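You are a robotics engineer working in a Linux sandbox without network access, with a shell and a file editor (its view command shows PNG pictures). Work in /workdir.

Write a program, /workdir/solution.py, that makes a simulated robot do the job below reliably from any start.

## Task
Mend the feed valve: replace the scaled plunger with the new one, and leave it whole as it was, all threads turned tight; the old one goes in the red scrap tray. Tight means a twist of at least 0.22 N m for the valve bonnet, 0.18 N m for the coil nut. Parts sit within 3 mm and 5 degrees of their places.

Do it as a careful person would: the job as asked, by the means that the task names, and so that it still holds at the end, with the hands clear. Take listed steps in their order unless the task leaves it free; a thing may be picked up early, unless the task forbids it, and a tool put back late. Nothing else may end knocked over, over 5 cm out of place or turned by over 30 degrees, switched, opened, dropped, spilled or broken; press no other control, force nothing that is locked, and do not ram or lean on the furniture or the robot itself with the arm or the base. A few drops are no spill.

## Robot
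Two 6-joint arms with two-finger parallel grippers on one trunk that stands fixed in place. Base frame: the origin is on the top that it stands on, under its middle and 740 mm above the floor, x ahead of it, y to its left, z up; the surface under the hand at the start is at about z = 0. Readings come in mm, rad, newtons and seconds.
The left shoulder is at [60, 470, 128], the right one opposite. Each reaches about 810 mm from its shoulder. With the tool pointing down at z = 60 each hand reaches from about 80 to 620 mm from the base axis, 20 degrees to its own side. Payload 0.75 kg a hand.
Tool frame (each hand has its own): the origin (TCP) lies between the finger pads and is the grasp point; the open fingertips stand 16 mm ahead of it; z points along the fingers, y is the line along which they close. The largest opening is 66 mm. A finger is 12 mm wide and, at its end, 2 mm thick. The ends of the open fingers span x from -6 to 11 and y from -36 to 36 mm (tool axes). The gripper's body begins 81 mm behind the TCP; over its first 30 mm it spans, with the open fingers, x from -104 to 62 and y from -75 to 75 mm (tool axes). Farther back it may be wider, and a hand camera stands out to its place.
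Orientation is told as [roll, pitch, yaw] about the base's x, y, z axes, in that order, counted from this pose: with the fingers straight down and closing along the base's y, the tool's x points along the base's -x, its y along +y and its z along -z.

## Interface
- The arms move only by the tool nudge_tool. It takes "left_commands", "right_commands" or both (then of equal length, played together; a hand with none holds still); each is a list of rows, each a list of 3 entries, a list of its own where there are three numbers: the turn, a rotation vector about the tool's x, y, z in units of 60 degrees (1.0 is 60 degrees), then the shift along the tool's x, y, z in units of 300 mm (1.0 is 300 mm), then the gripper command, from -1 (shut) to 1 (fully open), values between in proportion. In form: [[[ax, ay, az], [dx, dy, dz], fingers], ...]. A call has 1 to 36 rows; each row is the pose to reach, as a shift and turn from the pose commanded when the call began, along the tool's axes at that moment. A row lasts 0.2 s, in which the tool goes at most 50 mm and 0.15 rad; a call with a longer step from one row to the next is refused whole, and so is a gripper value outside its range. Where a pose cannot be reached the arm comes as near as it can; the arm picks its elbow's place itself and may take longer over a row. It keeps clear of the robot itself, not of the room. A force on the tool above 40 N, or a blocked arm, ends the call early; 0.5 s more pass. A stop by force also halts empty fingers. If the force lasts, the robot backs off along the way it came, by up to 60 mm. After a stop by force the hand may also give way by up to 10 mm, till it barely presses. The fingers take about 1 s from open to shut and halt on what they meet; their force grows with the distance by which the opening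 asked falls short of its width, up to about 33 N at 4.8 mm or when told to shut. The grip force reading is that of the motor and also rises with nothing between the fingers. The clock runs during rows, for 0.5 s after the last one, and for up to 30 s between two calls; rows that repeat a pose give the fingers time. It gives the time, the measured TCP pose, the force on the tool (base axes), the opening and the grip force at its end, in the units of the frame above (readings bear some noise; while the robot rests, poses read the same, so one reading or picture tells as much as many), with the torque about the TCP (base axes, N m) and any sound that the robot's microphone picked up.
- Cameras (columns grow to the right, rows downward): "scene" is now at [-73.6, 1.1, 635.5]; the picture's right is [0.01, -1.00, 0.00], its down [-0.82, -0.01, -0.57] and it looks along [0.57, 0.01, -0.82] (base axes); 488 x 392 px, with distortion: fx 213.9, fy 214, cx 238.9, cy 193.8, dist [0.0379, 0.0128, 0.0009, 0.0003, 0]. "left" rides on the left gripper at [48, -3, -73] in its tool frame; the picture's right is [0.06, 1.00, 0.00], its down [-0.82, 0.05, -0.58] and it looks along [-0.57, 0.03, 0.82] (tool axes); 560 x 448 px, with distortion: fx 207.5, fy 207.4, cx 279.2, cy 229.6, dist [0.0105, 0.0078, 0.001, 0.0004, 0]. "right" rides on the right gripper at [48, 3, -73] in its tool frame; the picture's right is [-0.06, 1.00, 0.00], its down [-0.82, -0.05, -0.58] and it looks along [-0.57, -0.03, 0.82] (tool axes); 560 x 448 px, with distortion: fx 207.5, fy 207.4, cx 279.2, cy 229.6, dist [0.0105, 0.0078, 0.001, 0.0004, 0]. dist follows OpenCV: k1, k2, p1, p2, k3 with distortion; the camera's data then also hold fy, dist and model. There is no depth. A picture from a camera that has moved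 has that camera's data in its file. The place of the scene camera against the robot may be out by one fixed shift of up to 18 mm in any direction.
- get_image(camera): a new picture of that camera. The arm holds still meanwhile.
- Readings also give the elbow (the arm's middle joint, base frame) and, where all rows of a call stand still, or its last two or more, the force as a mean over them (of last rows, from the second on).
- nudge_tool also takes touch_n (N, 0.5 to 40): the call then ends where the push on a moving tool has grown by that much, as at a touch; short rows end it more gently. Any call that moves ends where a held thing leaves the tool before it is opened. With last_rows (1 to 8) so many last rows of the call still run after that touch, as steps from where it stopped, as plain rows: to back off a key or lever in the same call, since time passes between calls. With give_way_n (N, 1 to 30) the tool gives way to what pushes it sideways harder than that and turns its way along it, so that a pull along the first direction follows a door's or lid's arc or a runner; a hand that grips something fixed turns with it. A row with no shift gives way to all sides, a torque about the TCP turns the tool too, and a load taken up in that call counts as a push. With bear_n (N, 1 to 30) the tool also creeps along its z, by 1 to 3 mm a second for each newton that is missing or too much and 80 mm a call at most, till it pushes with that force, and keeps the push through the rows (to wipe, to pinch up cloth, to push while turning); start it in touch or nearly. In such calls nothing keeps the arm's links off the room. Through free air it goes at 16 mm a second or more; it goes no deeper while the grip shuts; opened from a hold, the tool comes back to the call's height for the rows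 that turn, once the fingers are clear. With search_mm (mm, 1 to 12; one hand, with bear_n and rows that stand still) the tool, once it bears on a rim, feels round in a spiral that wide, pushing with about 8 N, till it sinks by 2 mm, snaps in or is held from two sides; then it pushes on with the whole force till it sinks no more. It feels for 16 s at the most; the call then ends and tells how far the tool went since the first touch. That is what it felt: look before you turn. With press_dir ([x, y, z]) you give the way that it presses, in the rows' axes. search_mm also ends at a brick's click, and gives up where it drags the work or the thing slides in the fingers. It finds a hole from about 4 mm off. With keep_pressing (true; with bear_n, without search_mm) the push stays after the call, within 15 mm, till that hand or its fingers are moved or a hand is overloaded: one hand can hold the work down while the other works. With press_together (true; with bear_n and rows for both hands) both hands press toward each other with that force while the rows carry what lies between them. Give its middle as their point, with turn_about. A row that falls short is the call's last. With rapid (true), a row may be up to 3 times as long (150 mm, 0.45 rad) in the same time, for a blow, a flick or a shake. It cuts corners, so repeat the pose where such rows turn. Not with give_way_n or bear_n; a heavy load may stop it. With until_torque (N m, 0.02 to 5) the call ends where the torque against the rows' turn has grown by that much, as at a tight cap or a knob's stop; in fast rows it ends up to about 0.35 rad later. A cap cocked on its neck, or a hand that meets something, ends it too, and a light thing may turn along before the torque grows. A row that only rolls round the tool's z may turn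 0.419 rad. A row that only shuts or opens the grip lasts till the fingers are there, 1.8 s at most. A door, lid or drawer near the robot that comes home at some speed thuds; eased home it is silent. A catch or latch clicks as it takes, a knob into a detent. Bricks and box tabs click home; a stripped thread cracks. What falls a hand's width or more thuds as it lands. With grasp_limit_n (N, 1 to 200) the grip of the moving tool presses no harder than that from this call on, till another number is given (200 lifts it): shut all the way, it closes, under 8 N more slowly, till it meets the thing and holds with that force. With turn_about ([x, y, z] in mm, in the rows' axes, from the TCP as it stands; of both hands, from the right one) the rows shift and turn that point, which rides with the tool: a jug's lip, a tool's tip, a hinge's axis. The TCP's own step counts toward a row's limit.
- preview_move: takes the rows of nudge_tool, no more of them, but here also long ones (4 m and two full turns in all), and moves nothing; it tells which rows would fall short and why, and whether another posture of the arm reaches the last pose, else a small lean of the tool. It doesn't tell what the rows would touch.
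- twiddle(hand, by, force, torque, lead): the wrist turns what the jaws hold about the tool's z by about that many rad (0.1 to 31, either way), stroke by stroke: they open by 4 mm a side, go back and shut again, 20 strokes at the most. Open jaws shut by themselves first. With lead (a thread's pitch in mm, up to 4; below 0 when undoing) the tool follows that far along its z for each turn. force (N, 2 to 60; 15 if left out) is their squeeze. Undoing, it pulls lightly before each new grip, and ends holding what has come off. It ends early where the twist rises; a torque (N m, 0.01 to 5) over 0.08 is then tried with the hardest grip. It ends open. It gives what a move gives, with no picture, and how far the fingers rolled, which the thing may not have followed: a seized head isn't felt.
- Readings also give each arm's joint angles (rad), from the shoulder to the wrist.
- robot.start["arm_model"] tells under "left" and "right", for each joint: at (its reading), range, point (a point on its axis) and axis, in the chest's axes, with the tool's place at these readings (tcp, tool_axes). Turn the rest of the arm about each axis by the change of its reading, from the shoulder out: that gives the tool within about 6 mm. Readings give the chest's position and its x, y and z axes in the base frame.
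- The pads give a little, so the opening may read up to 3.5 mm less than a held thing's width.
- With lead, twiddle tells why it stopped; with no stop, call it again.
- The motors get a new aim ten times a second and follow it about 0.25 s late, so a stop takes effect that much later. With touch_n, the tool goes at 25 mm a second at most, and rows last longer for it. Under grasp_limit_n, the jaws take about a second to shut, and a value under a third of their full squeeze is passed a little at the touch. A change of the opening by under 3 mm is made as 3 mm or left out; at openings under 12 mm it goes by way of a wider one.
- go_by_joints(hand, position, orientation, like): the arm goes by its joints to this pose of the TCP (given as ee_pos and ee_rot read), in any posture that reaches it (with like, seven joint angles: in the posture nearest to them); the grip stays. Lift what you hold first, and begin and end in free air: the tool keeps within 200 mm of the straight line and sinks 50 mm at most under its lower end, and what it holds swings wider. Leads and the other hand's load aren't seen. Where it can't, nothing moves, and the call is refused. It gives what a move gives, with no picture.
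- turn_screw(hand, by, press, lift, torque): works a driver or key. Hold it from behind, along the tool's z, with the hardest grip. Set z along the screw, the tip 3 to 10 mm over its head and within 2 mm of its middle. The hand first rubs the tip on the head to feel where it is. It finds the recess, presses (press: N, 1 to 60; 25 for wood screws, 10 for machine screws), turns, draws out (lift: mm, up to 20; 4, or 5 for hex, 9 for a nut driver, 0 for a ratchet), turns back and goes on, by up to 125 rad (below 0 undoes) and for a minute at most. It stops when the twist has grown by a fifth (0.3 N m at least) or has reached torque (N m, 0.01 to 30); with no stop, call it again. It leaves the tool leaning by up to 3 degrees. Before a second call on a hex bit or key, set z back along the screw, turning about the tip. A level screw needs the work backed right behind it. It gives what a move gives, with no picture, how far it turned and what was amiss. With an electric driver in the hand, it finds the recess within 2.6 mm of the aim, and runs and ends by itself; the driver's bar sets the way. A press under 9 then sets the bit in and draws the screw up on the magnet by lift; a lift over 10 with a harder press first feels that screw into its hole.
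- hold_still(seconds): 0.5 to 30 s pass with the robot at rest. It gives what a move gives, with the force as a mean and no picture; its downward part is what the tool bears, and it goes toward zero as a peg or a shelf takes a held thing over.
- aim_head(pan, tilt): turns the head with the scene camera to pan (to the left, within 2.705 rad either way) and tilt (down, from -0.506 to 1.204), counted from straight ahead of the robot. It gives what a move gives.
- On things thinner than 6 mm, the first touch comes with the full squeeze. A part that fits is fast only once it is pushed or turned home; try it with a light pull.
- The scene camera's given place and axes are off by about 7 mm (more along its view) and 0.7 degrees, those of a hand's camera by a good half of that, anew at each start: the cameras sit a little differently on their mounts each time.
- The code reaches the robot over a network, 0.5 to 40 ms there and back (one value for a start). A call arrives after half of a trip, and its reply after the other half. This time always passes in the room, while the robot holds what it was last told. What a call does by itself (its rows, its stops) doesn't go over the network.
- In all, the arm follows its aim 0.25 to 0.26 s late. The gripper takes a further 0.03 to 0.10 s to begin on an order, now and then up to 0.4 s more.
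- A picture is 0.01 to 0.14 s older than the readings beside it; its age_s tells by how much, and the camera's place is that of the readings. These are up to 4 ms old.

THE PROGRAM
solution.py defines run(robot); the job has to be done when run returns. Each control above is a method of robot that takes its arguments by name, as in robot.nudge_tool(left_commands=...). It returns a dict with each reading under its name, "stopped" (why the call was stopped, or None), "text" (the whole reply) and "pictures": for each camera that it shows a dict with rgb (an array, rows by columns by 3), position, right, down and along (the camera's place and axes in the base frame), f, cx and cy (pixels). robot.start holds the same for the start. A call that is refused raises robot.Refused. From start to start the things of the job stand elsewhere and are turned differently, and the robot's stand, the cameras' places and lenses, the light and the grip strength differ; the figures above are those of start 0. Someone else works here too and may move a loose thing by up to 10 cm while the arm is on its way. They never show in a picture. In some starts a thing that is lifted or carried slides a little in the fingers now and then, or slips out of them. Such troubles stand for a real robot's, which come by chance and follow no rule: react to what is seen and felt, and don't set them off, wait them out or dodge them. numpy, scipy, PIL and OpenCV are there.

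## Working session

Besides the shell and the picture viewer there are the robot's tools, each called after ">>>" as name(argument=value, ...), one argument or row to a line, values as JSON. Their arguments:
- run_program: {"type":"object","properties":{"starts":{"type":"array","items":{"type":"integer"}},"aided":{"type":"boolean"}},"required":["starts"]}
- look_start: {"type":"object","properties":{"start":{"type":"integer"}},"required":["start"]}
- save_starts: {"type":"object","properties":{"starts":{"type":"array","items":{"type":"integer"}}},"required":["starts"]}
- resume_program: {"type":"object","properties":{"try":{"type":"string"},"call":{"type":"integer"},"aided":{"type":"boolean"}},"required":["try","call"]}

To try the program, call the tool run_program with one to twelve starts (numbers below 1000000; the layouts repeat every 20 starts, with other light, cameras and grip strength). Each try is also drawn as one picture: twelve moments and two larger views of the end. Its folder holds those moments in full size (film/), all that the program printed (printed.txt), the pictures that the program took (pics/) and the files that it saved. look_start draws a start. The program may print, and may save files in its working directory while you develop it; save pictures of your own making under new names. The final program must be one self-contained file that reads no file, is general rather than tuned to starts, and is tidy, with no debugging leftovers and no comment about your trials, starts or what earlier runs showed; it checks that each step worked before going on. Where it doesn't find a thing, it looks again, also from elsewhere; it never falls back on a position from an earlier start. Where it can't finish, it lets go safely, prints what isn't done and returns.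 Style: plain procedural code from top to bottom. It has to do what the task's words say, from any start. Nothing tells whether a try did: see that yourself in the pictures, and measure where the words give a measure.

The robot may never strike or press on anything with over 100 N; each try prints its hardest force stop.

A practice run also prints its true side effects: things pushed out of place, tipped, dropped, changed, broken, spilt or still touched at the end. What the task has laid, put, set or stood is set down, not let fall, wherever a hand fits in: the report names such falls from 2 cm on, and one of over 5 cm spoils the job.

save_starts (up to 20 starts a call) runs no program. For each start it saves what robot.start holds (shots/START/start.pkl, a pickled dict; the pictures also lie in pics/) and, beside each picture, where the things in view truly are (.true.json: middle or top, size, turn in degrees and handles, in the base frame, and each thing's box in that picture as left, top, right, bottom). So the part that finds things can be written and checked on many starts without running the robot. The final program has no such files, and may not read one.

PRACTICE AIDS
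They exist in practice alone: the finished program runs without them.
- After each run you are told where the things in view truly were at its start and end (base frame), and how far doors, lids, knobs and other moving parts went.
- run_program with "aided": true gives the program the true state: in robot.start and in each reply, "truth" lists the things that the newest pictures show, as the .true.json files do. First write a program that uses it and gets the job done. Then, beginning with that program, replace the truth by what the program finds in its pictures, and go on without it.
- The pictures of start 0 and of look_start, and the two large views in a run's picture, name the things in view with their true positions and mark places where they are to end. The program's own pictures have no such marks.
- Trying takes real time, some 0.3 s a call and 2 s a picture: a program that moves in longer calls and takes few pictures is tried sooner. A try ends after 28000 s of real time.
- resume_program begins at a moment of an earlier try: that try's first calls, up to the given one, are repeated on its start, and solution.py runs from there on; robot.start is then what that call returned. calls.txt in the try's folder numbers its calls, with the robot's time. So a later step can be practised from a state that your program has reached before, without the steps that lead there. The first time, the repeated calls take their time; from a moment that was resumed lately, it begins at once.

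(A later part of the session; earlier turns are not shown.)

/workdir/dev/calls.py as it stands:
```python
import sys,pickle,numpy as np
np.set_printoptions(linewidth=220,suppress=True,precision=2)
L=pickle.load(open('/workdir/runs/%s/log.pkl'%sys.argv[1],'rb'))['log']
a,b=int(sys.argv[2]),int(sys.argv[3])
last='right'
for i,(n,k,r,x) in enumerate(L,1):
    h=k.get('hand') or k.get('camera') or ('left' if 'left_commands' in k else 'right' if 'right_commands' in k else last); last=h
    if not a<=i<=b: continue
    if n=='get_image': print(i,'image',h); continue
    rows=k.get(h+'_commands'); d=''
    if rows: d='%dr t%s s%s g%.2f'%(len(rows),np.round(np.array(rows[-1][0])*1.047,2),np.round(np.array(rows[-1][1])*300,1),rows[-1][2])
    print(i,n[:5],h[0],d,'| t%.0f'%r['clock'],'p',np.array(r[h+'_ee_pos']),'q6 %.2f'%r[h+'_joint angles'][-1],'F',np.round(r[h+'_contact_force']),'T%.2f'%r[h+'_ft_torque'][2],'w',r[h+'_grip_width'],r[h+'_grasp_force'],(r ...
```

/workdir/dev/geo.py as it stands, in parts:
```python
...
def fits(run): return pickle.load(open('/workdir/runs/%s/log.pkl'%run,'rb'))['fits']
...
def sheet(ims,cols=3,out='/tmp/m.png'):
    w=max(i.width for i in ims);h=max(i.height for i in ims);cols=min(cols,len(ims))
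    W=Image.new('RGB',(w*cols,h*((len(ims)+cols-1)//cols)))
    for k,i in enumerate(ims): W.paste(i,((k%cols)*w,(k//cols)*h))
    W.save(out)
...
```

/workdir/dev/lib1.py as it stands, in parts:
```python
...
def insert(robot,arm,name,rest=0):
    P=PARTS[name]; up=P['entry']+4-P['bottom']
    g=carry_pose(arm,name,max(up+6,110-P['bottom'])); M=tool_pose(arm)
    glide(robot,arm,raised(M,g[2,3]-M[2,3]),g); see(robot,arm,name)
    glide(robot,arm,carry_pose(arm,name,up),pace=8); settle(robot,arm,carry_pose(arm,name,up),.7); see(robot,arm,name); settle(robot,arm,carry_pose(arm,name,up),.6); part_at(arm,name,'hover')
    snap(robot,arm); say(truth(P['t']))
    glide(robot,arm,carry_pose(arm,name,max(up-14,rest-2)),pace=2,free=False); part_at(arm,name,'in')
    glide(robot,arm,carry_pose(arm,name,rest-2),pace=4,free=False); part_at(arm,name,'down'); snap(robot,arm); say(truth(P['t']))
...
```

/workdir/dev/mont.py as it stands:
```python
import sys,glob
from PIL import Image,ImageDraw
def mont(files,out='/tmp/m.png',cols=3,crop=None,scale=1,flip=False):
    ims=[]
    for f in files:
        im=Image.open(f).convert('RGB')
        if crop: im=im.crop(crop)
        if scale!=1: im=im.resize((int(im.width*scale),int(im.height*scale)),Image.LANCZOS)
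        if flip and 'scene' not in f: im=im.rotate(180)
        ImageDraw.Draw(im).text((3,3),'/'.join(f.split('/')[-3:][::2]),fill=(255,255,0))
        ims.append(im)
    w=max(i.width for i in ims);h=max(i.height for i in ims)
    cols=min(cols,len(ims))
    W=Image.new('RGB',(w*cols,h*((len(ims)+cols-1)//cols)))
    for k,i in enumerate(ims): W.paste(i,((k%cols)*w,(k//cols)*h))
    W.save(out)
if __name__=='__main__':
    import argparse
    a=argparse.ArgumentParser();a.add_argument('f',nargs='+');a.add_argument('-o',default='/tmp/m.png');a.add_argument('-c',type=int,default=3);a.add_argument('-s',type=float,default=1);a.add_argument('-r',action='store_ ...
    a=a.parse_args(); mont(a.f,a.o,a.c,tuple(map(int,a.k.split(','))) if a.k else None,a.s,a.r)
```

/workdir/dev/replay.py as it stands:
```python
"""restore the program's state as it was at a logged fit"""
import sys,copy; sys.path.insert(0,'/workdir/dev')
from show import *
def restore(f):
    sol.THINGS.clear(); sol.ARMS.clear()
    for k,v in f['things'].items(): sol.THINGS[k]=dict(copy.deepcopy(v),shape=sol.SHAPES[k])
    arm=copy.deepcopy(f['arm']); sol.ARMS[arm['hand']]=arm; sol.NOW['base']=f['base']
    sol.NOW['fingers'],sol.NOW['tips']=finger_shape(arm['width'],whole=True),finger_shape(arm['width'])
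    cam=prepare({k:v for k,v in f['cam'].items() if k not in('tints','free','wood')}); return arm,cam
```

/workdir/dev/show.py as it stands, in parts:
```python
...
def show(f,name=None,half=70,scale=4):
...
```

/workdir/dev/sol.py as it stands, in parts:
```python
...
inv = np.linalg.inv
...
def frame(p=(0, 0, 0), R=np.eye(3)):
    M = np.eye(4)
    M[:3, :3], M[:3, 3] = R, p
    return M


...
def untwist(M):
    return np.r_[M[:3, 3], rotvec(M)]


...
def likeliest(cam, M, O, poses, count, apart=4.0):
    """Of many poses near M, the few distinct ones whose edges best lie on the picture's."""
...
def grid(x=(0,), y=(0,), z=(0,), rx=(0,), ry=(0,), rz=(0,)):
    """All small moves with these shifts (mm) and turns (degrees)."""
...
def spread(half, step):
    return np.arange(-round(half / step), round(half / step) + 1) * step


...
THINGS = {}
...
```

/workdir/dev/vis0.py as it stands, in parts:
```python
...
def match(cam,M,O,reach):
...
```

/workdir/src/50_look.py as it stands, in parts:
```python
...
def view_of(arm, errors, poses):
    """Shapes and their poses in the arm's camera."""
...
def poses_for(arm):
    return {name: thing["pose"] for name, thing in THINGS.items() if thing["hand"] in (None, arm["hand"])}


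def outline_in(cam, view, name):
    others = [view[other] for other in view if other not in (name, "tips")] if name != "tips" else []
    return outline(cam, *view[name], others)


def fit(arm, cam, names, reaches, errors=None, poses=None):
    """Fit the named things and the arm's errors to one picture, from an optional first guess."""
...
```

>>> run_program(
  starts=[4,7,8,18,1,2],
)

```text
start 4: the program ran to its end; ended at 553 s after 365 calls; force stops 0; side effects: none; picture: runs/026_start4/film.png
truly, at the start (base frame, mm): new plunger middle [265.0, -200.0, 38.0], turned -66.0 degrees; valve coil middle [360.0, 30.0, 101.0], turned -90.0 degrees; coil washer middle [355.0, 30.0, 126.0], turned -90.0 degrees; valve bonnet middle [355.0, 30.0, 102.0], turned -90.0 degrees; coil nut middle [355.0, 30.0, 137.0], turned -90.0 degrees; red scrap tray top [405.0, 240.0, 16.0], turned -180.0 degrees; feed valve body middle [355.0, 30.0, 43.0], turned -90.0 degrees; red scrap tray middle [405.0, 240.0, 26.0], turned -90.0 degrees; valve kit board middle [355.0, 30.0, 14.0], turned -90.0 degrees; valve leaflet middle [647.0, 264.0, 133.0], turned -90.0 degrees; red plug middle [224.0, 488.0, 7.0], turned -90.0 degrees; red lead middle [381.0, 500.0, 3.0]; red plug middle [224.0, 512.0, 7.0], turned -90.0 degrees
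truly, at the end (base frame, mm): valve coil middle [359.0, 30.0, 101.0], turned -90.0 degrees; coil washer middle [355.0, 31.0, 126.0], turned -91.0 degrees; valve bonnet middle [355.0, 30.0, 102.0], turned 16.0 degrees; coil nut middle [295.0, 166.0, 19.0], turned 126.0 degrees; scaled plunger middle [407.0, 238.0, 42.0], turned -89.0 degrees; red scrap tray top [405.0, 240.0, 16.0], turned -180.0 degrees; feed valve body middle [355.0, 30.0, 43.0], turned -91.0 degrees; valve kit board middle [355.0, 30.0, 14.0], turned -90.0 degrees; red scrap tray middle [405.0, 240.0, 26.0], turned -90.0 degrees; blue work t-shirt middle [358.0, -508.0, 48.0], its own corners (two of the hem, then the upper outer ends) [[349.0, -415.0, 9.0], [377.0, -519.0, 6.0], [228.0, -428.0, 16.0], [417.0, -439.0, 5.0]], the middle of its top edge [325.0, -617.0, 9.0], 12% lying open; white laundry tote middle [335.0, -516.0, 38.0], turned -180.0 degrees; valve leaflet middle [647.0, 264.0, 133.0], turned -90.0 degrees
bonnet: twist 0.46 N m, -0.5 mm above its place
Traceback (most recent call last):
  File "solution.py", line 1457, in run
    try: main(_Rec(robot))
         ~~~~^^^^^^^^^^^^^
  File "solution.py", line 1480, in main
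    try: mend(robot)
         ~~~~^^^^^^^
  File "solution.py", line 1419, in mend
    fit_part(robot, arm, name)
    ~~~~~~~~^^^^^^^^^^^^^^^^^^
  File "solution.py", line 1466, in g
    r=f(*a,**k)
  File "solution.py", line 1377, in fit_part
    raise Failed(f"the {name} does not sit in its place")
<run_path>.Failed: the washer does not sit in its place

start 7: the program ran to its end; ended at 702 s after 453 calls; force stops 0; side effects: none; picture: runs/026_start7/film.png
truly, at the start (base frame, mm): new plunger middle [261.0, -77.0, 38.0], turned -177.0 degrees; valve coil middle [360.0, -20.0, 101.0], turned -90.0 degrees; coil washer middle [355.0, -20.0, 126.0], turned -90.0 degrees; valve bonnet middle [355.0, -20.0, 102.0], turned -90.0 degrees; coil nut middle [355.0, -20.0, 137.0], turned -90.0 degrees; red scrap tray top [405.0, 190.0, 16.0], turned -180.0 degrees; feed valve body middle [355.0, -20.0, 43.0], turned -90.0 degrees; valve kit board middle [355.0, -20.0, 14.0], turned -90.0 degrees; red scrap tray middle [405.0, 190.0, 26.0], turned -90.0 degrees; valve leaflet middle [637.0, 195.0, 133.0], turned -90.0 degrees
truly, at the end (base frame, mm): new plunger middle [355.0, -21.0, 84.0], turned -178.0 degrees; valve coil middle [359.0, -21.0, 101.0], turned -91.0 degrees; coil washer middle [355.0, -19.0, 126.0], turned -96.0 degrees; valve bonnet middle [355.0, -20.0, 102.0], turned 6.0 degrees; coil nut middle [355.0, -20.0, 137.0], turned 86.0 degrees; scaled plunger middle [408.0, 188.0, 42.0], turned -90.0 degrees; red scrap tray top [406.0, 189.0, 16.0], turned -180.0 degrees; red plug middle [224.0, 438.0, 7.0], turned -90.0 degrees; red plug middle [224.0, 462.0, 7.0], turned -90.0 degrees; yellow plug middle [224.0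, 485.0, 7.0], turned -90.0 degrees; red scrap tray middle [406.0, 189.0, 26.0], turned -90.0 degrees; yellow plug middle [224.0, 509.0, 7.0], turned -90.0 degrees; red lead middle [381.0, 450.0, 3.0]; green plug middle [224.0, 532.0, 7.0], turned -90.0 degrees; blue work t-shirt middle [358.0, -558.0, 48.0], its own corners (two of the hem, then the upper outer ends) [[349.0, -465.0, 9.0], [377.0, -569.0, 6.0], [228.0, -478.0, 16.0], [417.0, -489.0, 5.0]], the middle of its top edge [325.0, -667.0, 9.0], 12% lying open; green plug middle [224.0, 556.0, 7.0], turned -90.0 degrees
bonnet: twist 0.58 N m, 0.1 mm above its place
nut: twist 0.41 N m, -0.3 mm above its place

start 8: the program ran to its end; ended at 681 s after 436 calls; force stops 0; side effects: none; picture: runs/026_start8/film.png
truly, at the start (base frame, mm): new plunger middle [291.0, -53.0, 38.0], turned 60.0 degrees; valve coil middle [360.0, -70.0, 101.0], turned -90.0 degrees; coil washer middle [355.0, -70.0, 126.0], turned -90.0 degrees; valve bonnet middle [355.0, -70.0, 102.0], turned -90.0 degrees; coil nut middle [355.0, -70.0, 137.0], turned -90.0 degrees; red scrap tray top [405.0, 140.0, 16.0], turned -180.0 degrees; feed valve body middle [355.0, -70.0, 43.0], turned -90.0 degrees; valve kit board middle [355.0, -70.0, 14.0], turned -90.0 degrees; red scrap tray middle [405.0, 140.0, 26.0], turned -90.0 degrees; valve leaflet middle [637.0, 145.0, 133.0], turned -90.0 degrees; red plug middle [224.0, 388.0, 7.0], turned -90.0 degrees
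truly, at the end (base frame, mm): new plunger middle [354.0, -70.0, 84.0], turned 62.0 degrees; valve coil middle [360.0, -70.0, 101.0], turned -91.0 degrees; coil washer middle [356.0, -70.0, 126.0], turned -96.0 degrees; valve bonnet middle [355.0, -70.0, 102.0], turned 20.0 degrees; coil nut middle [355.0, -70.0, 137.0], turned 81.0 degrees; scaled plunger middle [407.0, 139.0, 42.0], turned -89.0 degrees; red scrap tray top [406.0, 139.0, 16.0], turned -180.0 degrees; red plug middle [224.0, 388.0, 7.0], turned -90.0 degrees; red plug middle [224.0, 412.0, 7.0], turned -90.0 degrees; yellow plug middle [224.0, 435.0, 7.0], turned -90.0 degrees; yellow plug middle [224.0, 459.0, 7.0], turned -90.0 degrees; red lead middle [381.0, 400.0, 3.0]; green plug middle [224.0, 482.0, 7.0], turned -90.0 degrees; green plug middle [224.0, 506.0, 7.0], turned -90.0 degrees; yellow lead middle [381.0, 448.0, 3.0]; blue plug middle [224.0, 529.0, 7.0], turned -90.0 degrees
bonnet: twist 0.56 N m, 0.4 mm above its place
nut: twist 0.41 N m, -0.1 mm above its place

start 18: the program ran to its end; ended at 210 s after 132 calls; force stops 0; side effects: feed coil is still touched; picture: runs/026_start18/film.png
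truly, at the start (base frame, mm): new plunger middle [326.0, -185.0, 38.0], turned -114.0 degrees; valve coil middle [359.0, 80.0, 101.0], turned -90.0 degrees; coil washer middle [355.0, 80.0, 126.0], turned -90.0 degrees; valve bonnet middle [355.0, 80.0, 102.0], turned -90.0 degrees; coil nut middle [355.0, 80.0, 137.0], turned -90.0 degrees; red scrap tray top [405.0, 290.0, 16.0], turned -180.0 degrees; feed valve body middle [355.0, 80.0, 43.0], turned -90.0 degrees; red scrap tray middle [405.0, 290.0, 26.0], turned -90.0 degrees; valve kit board middle [355.0, 80.0, 14.0], turned -90.0 degrees; valve leaflet middle [637.0, 295.0, 133.0], turned -90.0 degrees; red plug middle [224.0, 538.0, 7.0], turned -90.0 degrees
truly, at the end (base frame, mm): new plunger middle [326.0, -185.0, 38.0], turned -114.0 degrees; valve coil middle [330.0, 455.0, 152.0], turned -90.0 degrees; coil washer middle [296.0, 304.0, 16.0], turned -88.0 degrees; valve bonnet middle [355.0, 86.0, 106.0], turned -90.0 degrees; coil nut middle [295.0, 214.0, 19.0], turned 128.0 degrees; red scrap tray top [405.0, 290.0, 16.0], turned -180.0 degrees; red lead middle [381.0, 551.0, 3.0]; red plug middle [224.0, 538.0, 7.0], turned -90.0 degrees; red plug middle [224.0, 562.0, 7.0], turned -90.0 degrees; yellow lead middle [381.0, 598.0, 3.0]; yellow plug middle [224.0, 585.0, 7.0], turned -90.0 degrees; red scrap tray middle [405.0, 290.0, 26.0], turned -90.0 degrees; yellow plug middle [224.0, 609.0, 7.0], turned -90.0 degrees; green lead middle [381.0, 645.0, 3.0]; green plug middle [224.0, 632.0, 7.0], turned -90.0 degrees; blue work t-shirt middle [358.0, -458.0, 48.0], its own corners (two of the hem, then the upper outer ends) [[349.0, -365.0, 9.0], [377.0, -468.0, 6.0], [228.0, -377.0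, 16.0], [417.0, -389.0, 5.0]], the middle of its top edge [326.0, -567.0, 9.0], 12% lying open
Traceback (most recent call last):
  File "solution.py", line 1457, in run
    try: main(_Rec(robot))
         ~~~~^^^^^^^^^^^^^
  File "solution.py", line 1480, in main
    try: mend(robot)
         ~~~~^^^^^^^
  File "solution.py", line 1411, in mend
    park(robot, arm)
    ~~~~^^^^^^^^^^^^
  File "solution.py", line 1466, in g
    r=f(*a,**k)
  File "solution.py", line 1176, in park
    raise Failed(f"there is no room on the board for the {name}")
<run_path>.Failed: there is no room on the board for the coil

start 1: the program ran to its end; ended at 698 s after 456 calls; force stops 0; side effects: none; picture: runs/026_start1/film.png
truly, at the start (base frame, mm): new plunger middle [328.0, -254.0, 38.0], turned -54.0 degrees; valve coil middle [360.0, -20.0, 101.0], turned -90.0 degrees; coil washer middle [355.0, -20.0, 126.0], turned -90.0 degrees; valve bonnet middle [355.0, -20.0, 102.0], turned -90.0 degrees; coil nut middle [355.0, -20.0, 137.0], turned -90.0 degrees; red scrap tray top [405.0, 190.0, 16.0], turned -180.0 degrees; feed valve body middle [355.0, -20.0, 43.0], turned -90.0 degrees; valve kit board middle [355.0, -20.0, 14.0], turned -90.0 degrees; red scrap tray middle [405.0, 190.0, 26.0], turned -90.0 degrees; valve leaflet middle [641.0, 188.0, 133.0], turned -90.0 degrees
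truly, at the end (base frame, mm): new plunger middle [355.0, -20.0, 84.0], turned -46.0 degrees; valve coil middle [359.0, -21.0, 101.0], turned -90.0 degrees; coil washer middle [355.0, -19.0, 126.0], turned -97.0 degrees; valve bonnet middle [355.0, -20.0, 102.0], turned 17.0 degrees; coil nut middle [355.0, -20.0, 137.0], turned 84.0 degrees; scaled plunger middle [406.0, 190.0, 42.0], turned -89.0 degrees; red scrap tray top [405.0, 190.0, 16.0], turned -180.0 degrees; red plug middle [224.0, 438.0, 7.0], turned -90.0 degrees; red plug middle [224.0, 462.0, 7.0], turned -90.0 degrees; yellow plug middle [224.0, 485.0, 7.0], turned -90.0 degrees; yellow plug middle [224.0, 509.0, 7.0], turned -90.0 degrees; red lead middle [381.0, 451.0, 3.0]; red scrap tray middle [405.0, 190.0, 26.0], turned -90.0 degrees; green plug middle [224.0, 532.0, 7.0], turned -90.0 degrees; green plug middle [224.0, 556.0, 7.0], turned -90.0 degrees; yellow lead middle [381.0, 498.0, 3.0]
bonnet: twist 0.53 N m, 0.3 mm above its place
nut: twist 0.38 N m, -0.6 mm above its place

start 2: the program ran to its end; ended at 686 s after 450 calls; force stops 0; side effects: none; picture: runs/026_start2/film.png
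truly, at the start (base frame, mm): new plunger middle [260.0, -250.0, 38.0], turned 125.0 degrees; valve coil middle [360.0, -20.0, 101.0], turned -90.0 degrees; coil washer middle [355.0, -20.0, 126.0], turned -90.0 degrees; valve bonnet middle [355.0, -20.0, 102.0], turned -90.0 degrees; coil nut middle [355.0, -20.0, 137.0], turned -90.0 degrees; red scrap tray top [405.0, 190.0, 16.0], turned -180.0 degrees; feed valve body middle [355.0, -20.0, 43.0], turned -90.0 degrees; red scrap tray middle [405.0, 190.0, 26.0], turned -90.0 degrees; valve kit board middle [355.0, -20.0, 14.0], turned -90.0 degrees; valve leaflet middle [637.0, 195.0, 133.0], turned -90.0 degrees; red plug middle [224.0, 438.0, 7.0], turned -90.0 degrees; red lead middle [381.0, 450.0, 3.0]
truly, at the end (base frame, mm): new plunger middle [355.0, -20.0, 84.0], turned 126.0 degrees; valve coil middle [359.0, -20.0, 101.0], turned -91.0 degrees; coil washer middle [355.0, -21.0, 126.0], turned -94.0 degrees; valve bonnet middle [355.0, -20.0, 102.0], turned 18.0 degrees; coil nut middle [355.0, -20.0, 137.0], turned 85.0 degrees; scaled plunger middle [407.0, 189.0, 42.0], turned -88.0 degrees; red scrap tray top [406.0, 189.0, 16.0], turned 180.0 degrees; red plug middle [224.0, 438.0, 7.0], turned -90.0 degrees; red plug middle [224.0, 462.0, 7.0], turned -90.0 degrees; yellow plug middle [224.0, 485.0, 7.0], turned -90.0 degrees; yellow plug middle [224.0, 509.0, 7.0], turned -90.0 degrees; green plug middle [224.0, 532.0, 7.0], turned -90.0 degrees; red lead middle [381.0, 450.0, 3.0]; red scrap tray middle [406.0, 189.0, 26.0], turned -90.0 degrees; green plug middle [224.0, 556.0, 7.0], turned -90.0 degrees; yellow lead middle [381.0, 498.0, 3.0]
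bonnet: twist 0.52 N m, 0.3 mm above its place
nut: twist 0.41 N m, -0.4 mm above its place
```

```bash
cd /workdir && tail -12 runs/026_start4/trace.txt | cut -c1-170; echo; tail -14 runs/026_start18/trace.txt | cut -c1-170;  python3 dev/calls.py 026_start18 116 132 | cut -c1-150
```

```text
[342] > fit_part l washer
[342] > pick_up l washer
[345] spot l washer = True boa 0.86 bod 0.71 was 0.98 at [-59.1 225.2  12. ] tilt [0. 0.]
[347] inspect l washer = True was 0.93 at [-58.9 224.9  12. ] tilt [0. 0.]
[348] take_hold l washer = True 34.8
[349] inspect l+washer washer = True was 0.88 at [-58.8 224.3  12. ] tilt [-0.  -0.2] inhand [ 2.9 -0.2 -0.6]
[349] > put_on l+washer
[351] inspect l+washer washer = True boa 0.59 bod 0.70 coi 0.81 was 0.95 at [ -2.8  -1.2 158.1] tilt [-0.2  0.3] inhand [ 3.7 -0.1 -0.9]
[357] inspect l+washer washer = True boa 0.54 bod 0.74 coi 0.83 was 1.00 at [ -0.2   0.1 148.5] tilt [ 0.1 -0.3] inhand [ 3.7 -0.1 -1. ]
[360] lower_in l+washer = True at [ -0.6   0.7 122.9] tilt [-0.3  0.2] inhand [ 3.7 -0.1 -1. ]
[361] inspect l+washer washer = True boa 0.54 bod 0.72 bon 0.79 coi 0.98 was 0.88 at [ -0.7   0.9 122.3] tilt [-0.2  0.2] inhand [ 3.8  0.1 -1.4]
[365] inspect l washer = True boa 0.58 bod 0.68 bon 0.77 coi 0.82 was 0.91 at [ -0.6   1.1 124.5] tilt [-0.2  0.2]

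[108] is_bare l+washer = True [-60 225]
[108] > set_down l+washer
[110] inspect l+washer washer = True was 0.91 at [-59.6 224.3  27.5] tilt [0.2 0.1] inhand [0.  0.2 1.4]
[114] > take_off l coil
[117] inspect l coil = True boa 0.67 bod 0.81 bon 0.73 coi 0.93 at [ 0.1  0.3 78.2] tilt [0.1 0.1]
[119] inspect l coil = True boa 0.68 bod 0.78 bon 0.73 coi 0.96 at [-0.1  0.3 78.4] tilt [0.  0.1]
[120] take_hold l coil = True 43.4
[121] inspect l+coil coil = True boa 0.66 bod 0.80 bon 0.78 coi 0.96 at [ 0.   0.2 78.5] tilt [-0.1  0.3] inhand [ 3.3  0.2 -2.1]
[124] inspect l+coil coil = False boa 0.54 bod 0.74 bon 0.21 coi 0.36 at [ -0.9   0.6 153.4] tilt [ 0.1 -0.3] inhand [ 3.3  0.2 -2.1]
[124] > park l+coil
[126] is_bare l+coil = False [-60 315]
[128] is_bare l+coil = False [ 30 345]
[130] is_bare l+coil = False [ 90 345]
[132] is_bare l+coil = False [-30 375]
116 nudge l 18r t[ 0.02  0.   -0.01] s[ -79.1 -216.8 -114.4] g0.82 | t190 p [362.   82.8 171.8] q6 0.85 F [-6.  9. -3.] T-0.12 w 59.8 0.0 
117 image left
118 nudge l 9r t[-0.01  0.01  0.  ] s[ 0.1  3.9 74.7] g0.82 | t192 p [360.7  82.9 101.5] q6 0.85 F [-1.  0.  2.] T0.02 w 59.8 0.0 
119 image left
120 nudge l 2r t[0. 0. 0.] s[0 0 0] g-1.00 | t194 p [360.4  83.1 100.3] q6 0.84 F [ 1. -2.  5.] T0.11 w 43.4 31.6 
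121 image left
122 nudge l 7r t[ 0.01 -0.02 -0.  ] s[ -1.2  -1.9 -25.5] g-1.00 | t196 p [360.8  84.  108.4] q6 0.85 F [-1.  2. -6.] T-0.07 w 43.4 32.1 
123 nudge l 13r t[-0.01  0.02  0.  ] s[ -0.2   0.4 -53.5] g-1.00 | t199 p [360.1  83.7 175. ] q6 0.85 F [-6.  9. -5.] T0.00 w 43.4 31.6 
124 image left
125 nudge l 16r t[-0.02  0.02  0.01] s[ 85.5 313.6   6.9] g-1.00 | t203 p [299.8 399.4 178.1] q6 0.23 F [ 5. -3.  0.] T0.08 w 43.4 32.0 
126 image left
127 nudge l 8r t[ 0. -0. -0.] s[-91.   35.3  -1.9] g-1.00 | t206 p [387.5 427.1 177.7] q6 0.07 F [-7.  0. -4.] T0.09 w 43.4 31.8 
128 image left
129 nudge l 7r t[ 0. -0. -0.] s[-59.7   4.5  -0.9] g-1.00 | t208 p [448.1 426.8 177.3] q6 0.05 F [-6.  0. -4.] T0.08 w 43.4 32.0 
130 image left
131 nudge l 9r t[-0.01  0.01  0.  ] s[126.8  21.6   3.4] g-1.00 | t210 p [328.3 457.2 178. ] q6 -0.00 F [ 6. -2.  0.] T0.13 w 43.4 32.1 
132 image left
```

```bash
cd /workdir && python3 - <<'E'
import sys; sys.path.insert(0,'dev')
from show import *
ims=[]
for run,ns in (('026_start18',(121,124)),('026_start4',(361,365))):
    F=fits(run)
    for n in ns:
        f=[f for f in F if f['n']==n][-1]; ims+=show(f,None,110,1.85)
sheet(ims,4)
E
python3 dev/mont.py $(ls runs/026_start18/pics/*left.png | tail -4) -c 4 -r -s 0.73 -o /tmp/m2.png; python3 -c "
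from PIL import Image
a=Image.open('/tmp/m.png');b=Image.open('/tmp/m2.png');W=Image.new('RGB',(max(a.width,b.width),a.height+b.height));W.paste(a,(0,0));W.paste(b,(0,a.height));W.save('/tmp/m.png')"
```

```text
(no output)
```

View /tmp/m.png

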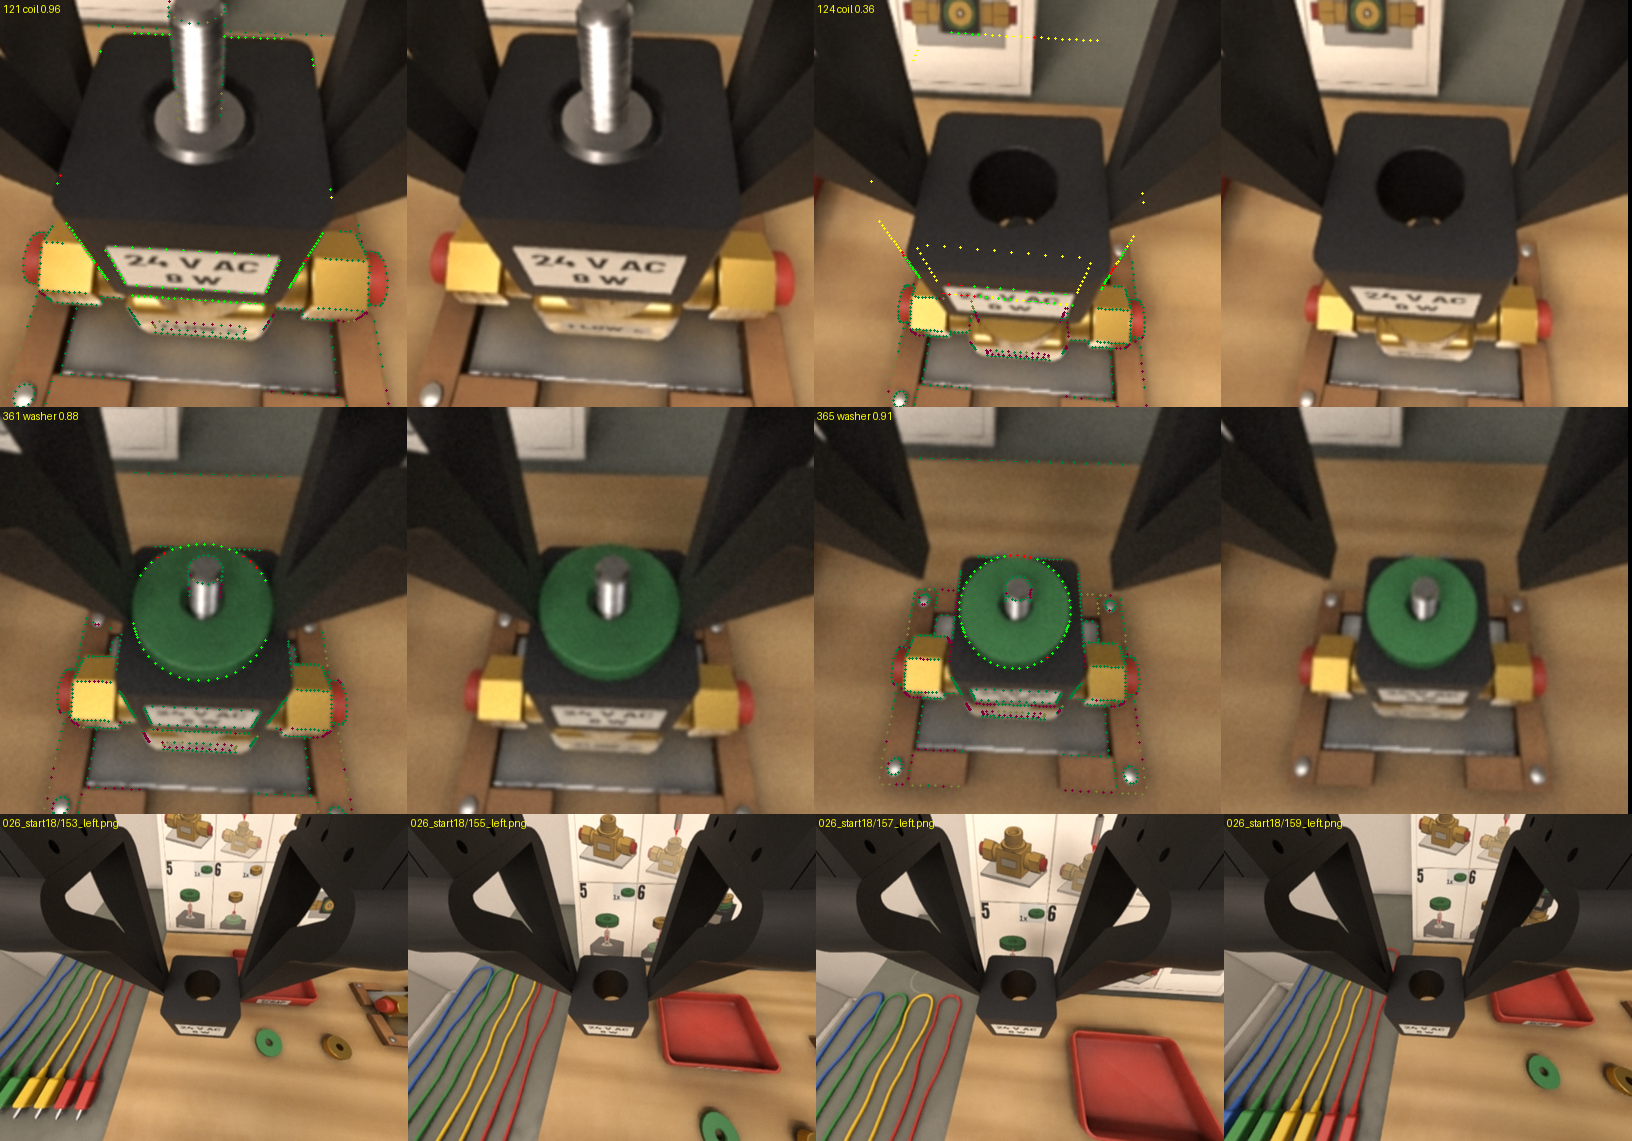

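```bash
cd /workdir && python3 - <<'E'
import sys,time; sys.path.insert(0,'/workdir/dev')
from replay import *
f=get('026_start18',124); arm,cam=restore(f); name='coil'; thing=sol.THINGS[name]
view=view_of(arm,arm['errors'],poses_for(arm)); M=view[name][1]
middle=frame((0,0,93)); moves=middle@grid(spread(9,1.5),(0,),np.arange(-36,8,1.5),ry=spread(15,5))@inv(middle)
for g in likeliest(cam,M,outline_in(cam,view,name),M@moves,3):
    r=fit(arm,cam,['board','body','coil'],(3,2,1.5,1,1),poses={name:thing['pose']@inv(M)@g})
    d=untwist(inv(thing['pose']@middle)@r['poses'][name]@middle); print(r['quality'],d[:3],d[3:]*57.3)
L=pickle.load(open('runs/026_start18/log.pkl','rb'))['log']
for i in (121,122): print(L[i][2]['text'][:700])
E
ls runs/026_start18; cat runs/026_start18/calls.txt | sed -n 118,126p
```

```text
{'board': 0.6403089165687561, 'body': 0.764779269695282, 'coil': 0.9305555820465088} [  0.26  -0.21 -26.52] [-0.55 -0.14 -0.17]
{'board': 0.6388283371925354, 'body': 0.7458887100219727, 'coil': 0.7539334893226624} [  0.99   0.15 -26.4 ] [ 0.16 -4.57  0.46]
{'board': 0.5925227403640747, 'body': 0.7528902292251587, 'coil': 0.7245466709136963} [  0.28  -0.04 -21.07] [-0.07 -3.53 -0.15]
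clock: 195.9
left_ee_pos: [360.8, 84.0, 108.4]
left_ee_rot: [0.038, 0.003, -0.071]
left_contact_force: [-0.9, 1.5, -5.9]
left_ft_torque: [-0.09, -0.07, -0.07]
left_grip_width: 43.4
left_grasp_force: 32.1
left_joint angles: [0.918, 0.517, 0.0, 1.227, -0.023, 1.429, 0.85]
left_elbow: [180.8, 310.9, 360.0]
right_ee_pos: [221.2, -322.6, 239.4]
right_ee_rot: [0.014, 0.0, 0.037]
right_contact_force: [-1.1, -0.3, -0.6]
right_ft_torque: [-0.01, 0.01, -0.01]
right_grip_width: 66.0
right_grasp_force: 0.1
right_joint angles: [0.731, -0.471, 0.0, 1.986, 0.01, 1.618, 0.695]
right_elbow: [-2.2, -525.9, 421.9]
left joints allow a turn about the tool's z of: [3.84, -2.094]
chest position: [0.1, -0.0, 127.9]
clock: 199.0
left_ee_pos: [360.1, 83.7, 175.0]
left_ee_rot: [0.038, 0.003, -0.068]
left_contact_force: [-6.2, 9.0, -5.3]
left_ft_torque: [-0.03, -0.08, 0.0]
left_grip_width: 43.4
left_grasp_force: 31.6
left_joint angles: [0.92, 0.499, 0.0, 1.033, -0.023, 1.641, 0.85]
left_elbow: [178.9, 314.0, 363.0]
right_ee_pos: [221.2, -322.6, 239.4]
right_ee_rot: [0.014, 0.0, 0.037]
right_contact_force: [-0.1, -0.3, 0.4]
right_ft_torque: [0.01, 0.02, -0.04]
right_grip_width: 66.0
right_grasp_force: 0.1
right_joint angles: [0.731, -0.471, 0.0, 1.986, 0.01, 1.618, 0.695]
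right_elbow: [-2.2, -525.9, 421.9]
left joints allow a turn about the tool's z of: [3.84, -2.094]
chest position: [0.1, -0.0, 127.9]
ches
calls.txt
film
film.png
log.pkl
pics
printed.txt
solution.py
trace.txt
118 192.4 s nudge_tool
119 192.4 s get_image
120 193.8 s nudge_tool
121 193.8 s get_image
122 195.9 s nudge_tool
123 199.0 s nudge_tool
124 199.0 s get_image
125 203.3 s nudge_tool
126 203.4 s get_image
```

```bash
cd /workdir && cat > dev/slides.py <<'E'
import sys,re,glob,numpy as np
for d in sorted(sum([glob.glob('/workdir/runs/%s*'%a) for a in sys.argv[1:]],[])):
    try: T=open(d+'/trace.txt').read().split('\n')
    except: continue
    prev=None; out=[]
    for l in T:
        if 'take_hold' in l: prev=None
        m=re.match(r'\[(\d+)\] inspect (\S)\+(.*?) \3 = (\w+).*inhand \[(.*?)\]',l)
        if m:
            v=np.array(m[5].split(),float)
            if m[4]=='False': out.append('%s %s FAIL'%(m[1],m[3]))
            elif prev is not None and abs(v-prev).max()>1.8: out.append('%s %s %s'%(m[1],m[3],np.round(v-prev,1)))
            prev=v
    print(d.split('/')[-1],'; '.join(out))
E
python3 dev/slides.py 022 025 026; grep -h lower_in runs/02[256]*/trace.txt | awk '{print $3,$4,$5,$6}' | cut -c3-22 | sed 's/ at.*//' | sort | uniq -c
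```

```text
022_start0 174 bonnet FAIL
022_start4 
025_start18 
025_start4 183 bonnet FAIL
025_start7 
025_start8 
026_start1 143 coil [ 0.2 -0.   4.6]
026_start18 124 coil FAIL
026_start2 
026_start4 
026_start7 
026_start8 
      6 bonnet = True
      6 coil = True
      6 new plunger = True
      5 nut = True
      1 washer = False
      6 washer = True
```

```bash
cd /workdir && grep -n -B4 -A3 "^\[143\]" runs/026_start1/trace.txt | cut -c1-170; grep -h -B3 -A6 "washer = False" runs/02[26]*/trace.txt | cut -c1-170;  grep -h "spot " runs/026_start[1278]/trace.txt | cut -c1-140 | awk '{print $1,$4,$5,$(NF-8),$(NF-7),$(NF-6),$(NF-5),$(NF-4),$(NF-3)}' | head -30
```

```text
46-[139] inspect r+coil coil = True boa 0.47 bod 0.68 bon 0.78 coi 0.97 at [ -0.6  -0.1 152.7] tilt [0.3 0.2] inhand [ 4.8  0.  -0.2]
47-[139] > park r+coil
48-[141] is_bare r+coil = True [ -90 -135]
49-[141] > set_down r+coil
50:[143] inspect r+coil coil = True boa 1.00 coi 0.97 at [ -90.4 -133.3   22.8] tilt [-0.9 -0.3] inhand [ 5.  -0.   4.4]
51-[147] > take_off r bonnet
52-[150] inspect r bonnet = True boa 0.62 bod 0.74 bon 0.69 at [-0.1 -0.2 57.3] tilt [-0. -0.]
53-[152] inspect r bonnet = True boa 0.63 bod 0.72 bon 0.67 at [-0.2 -0.1 57.3] tilt [-0.  0.]
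[343] > put_on r+washer
[345] inspect r+washer washer = True boa 0.69 bod 0.76 coi 0.81 was 0.98 at [ -0.8  -0.5 156.9] tilt [-0.3  0. ] inhand [ 3.8 -0.1 -0.3]
[351] inspect r+washer washer = True boa 0.68 bod 0.78 coi 0.80 was 1.00 at [ -0.7   0.4 150.1] tilt [ 0.  -0.1] inhand [ 3.8 -0.1 -0.3]
[357] lower_in r+washer = False at [  0.2   0.8 141.3] tilt [-0.6 -1. ] inhand [ 3.8 -0.1 -0.3]
[365] inspect r+washer washer = True boa 0.71 bod 0.79 coi 0.81 was 1.00 at [  1.3   0.6 146.4] tilt [-0.4 -0.2] inhand [ 3.8 -0.1 -0.4]
[374] lower_in r+washer = True at [  0.1  -0.  120.6] tilt [-0.1 -0.1] inhand [ 3.8 -0.1 -0.4]
[375] inspect r+washer washer = True boa 0.65 bod 0.77 bon 0.82 coi 0.82 was 0.89 at [  0.4   0.8 122.8] tilt [-0.3 -0.3] inhand [ 4.  -0.1 -1.3]
[379] inspect r washer = True boa 0.70 bod 0.79 bon 0.91 coi 0.82 was 1.00 at [  0.3   0.6 123.4] tilt [-0.3 -0.3]
[379] > fit_part r nut
[379] > pick_up r nut
[23] new plunger at [ -26.9 -234.1 12. ]
[220] new plunger at [ -27. -234.1 12. ]
[238] bonnet = at [ 91. -225.3 12. ]
[313] coil = at [ -90.3 -135.2 12. ]
[342] washer = at [ 119.4 -135.1 12. ]
[364] nut = at [ 31.4 -134.9 12. ]
[23] new plunger [ -94.9 -230.4 12. ] tilt
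[219] new plunger [ -94.8 -230.6 12. ] tilt
[241] bonnet = [ 119. -239.2 12. ] tilt
[304] coil = at [ 29.6 -225.7 12. ]
[334] washer = [ 121.9 -148.8 12. ] tilt
[357] nut = [ 29.1 -135.4 12. ] tilt
[23] new plunger 0.60 at [-94. -56.9 12. ]
[211] new plunger 0.47 at [-94.1 -57.2 12. ]
[233] bonnet = at [ 76. -209.9 12. ]
[303] coil = 0.98 at [-104.4 -164.5 12. ]
[334] washer = at [ 122.2 -134.4 12. ]
[357] nut = [ 27.7 -137.6 12. ] tilt
[23] new plunger 0.67 at [-63.9 17.1 12. ]
[200] new plunger 0.70 at [-64.2 17.1 12. ]
[220] bonnet = at [ 75.4 -209.9 12. ]
[302] coil = at [ -89.8 -135.2 12. ]
[330] washer = [ 120.9 -135.1 12. ] tilt
[349] nut = [ 30.7 -134.5 12. ] tilt
```

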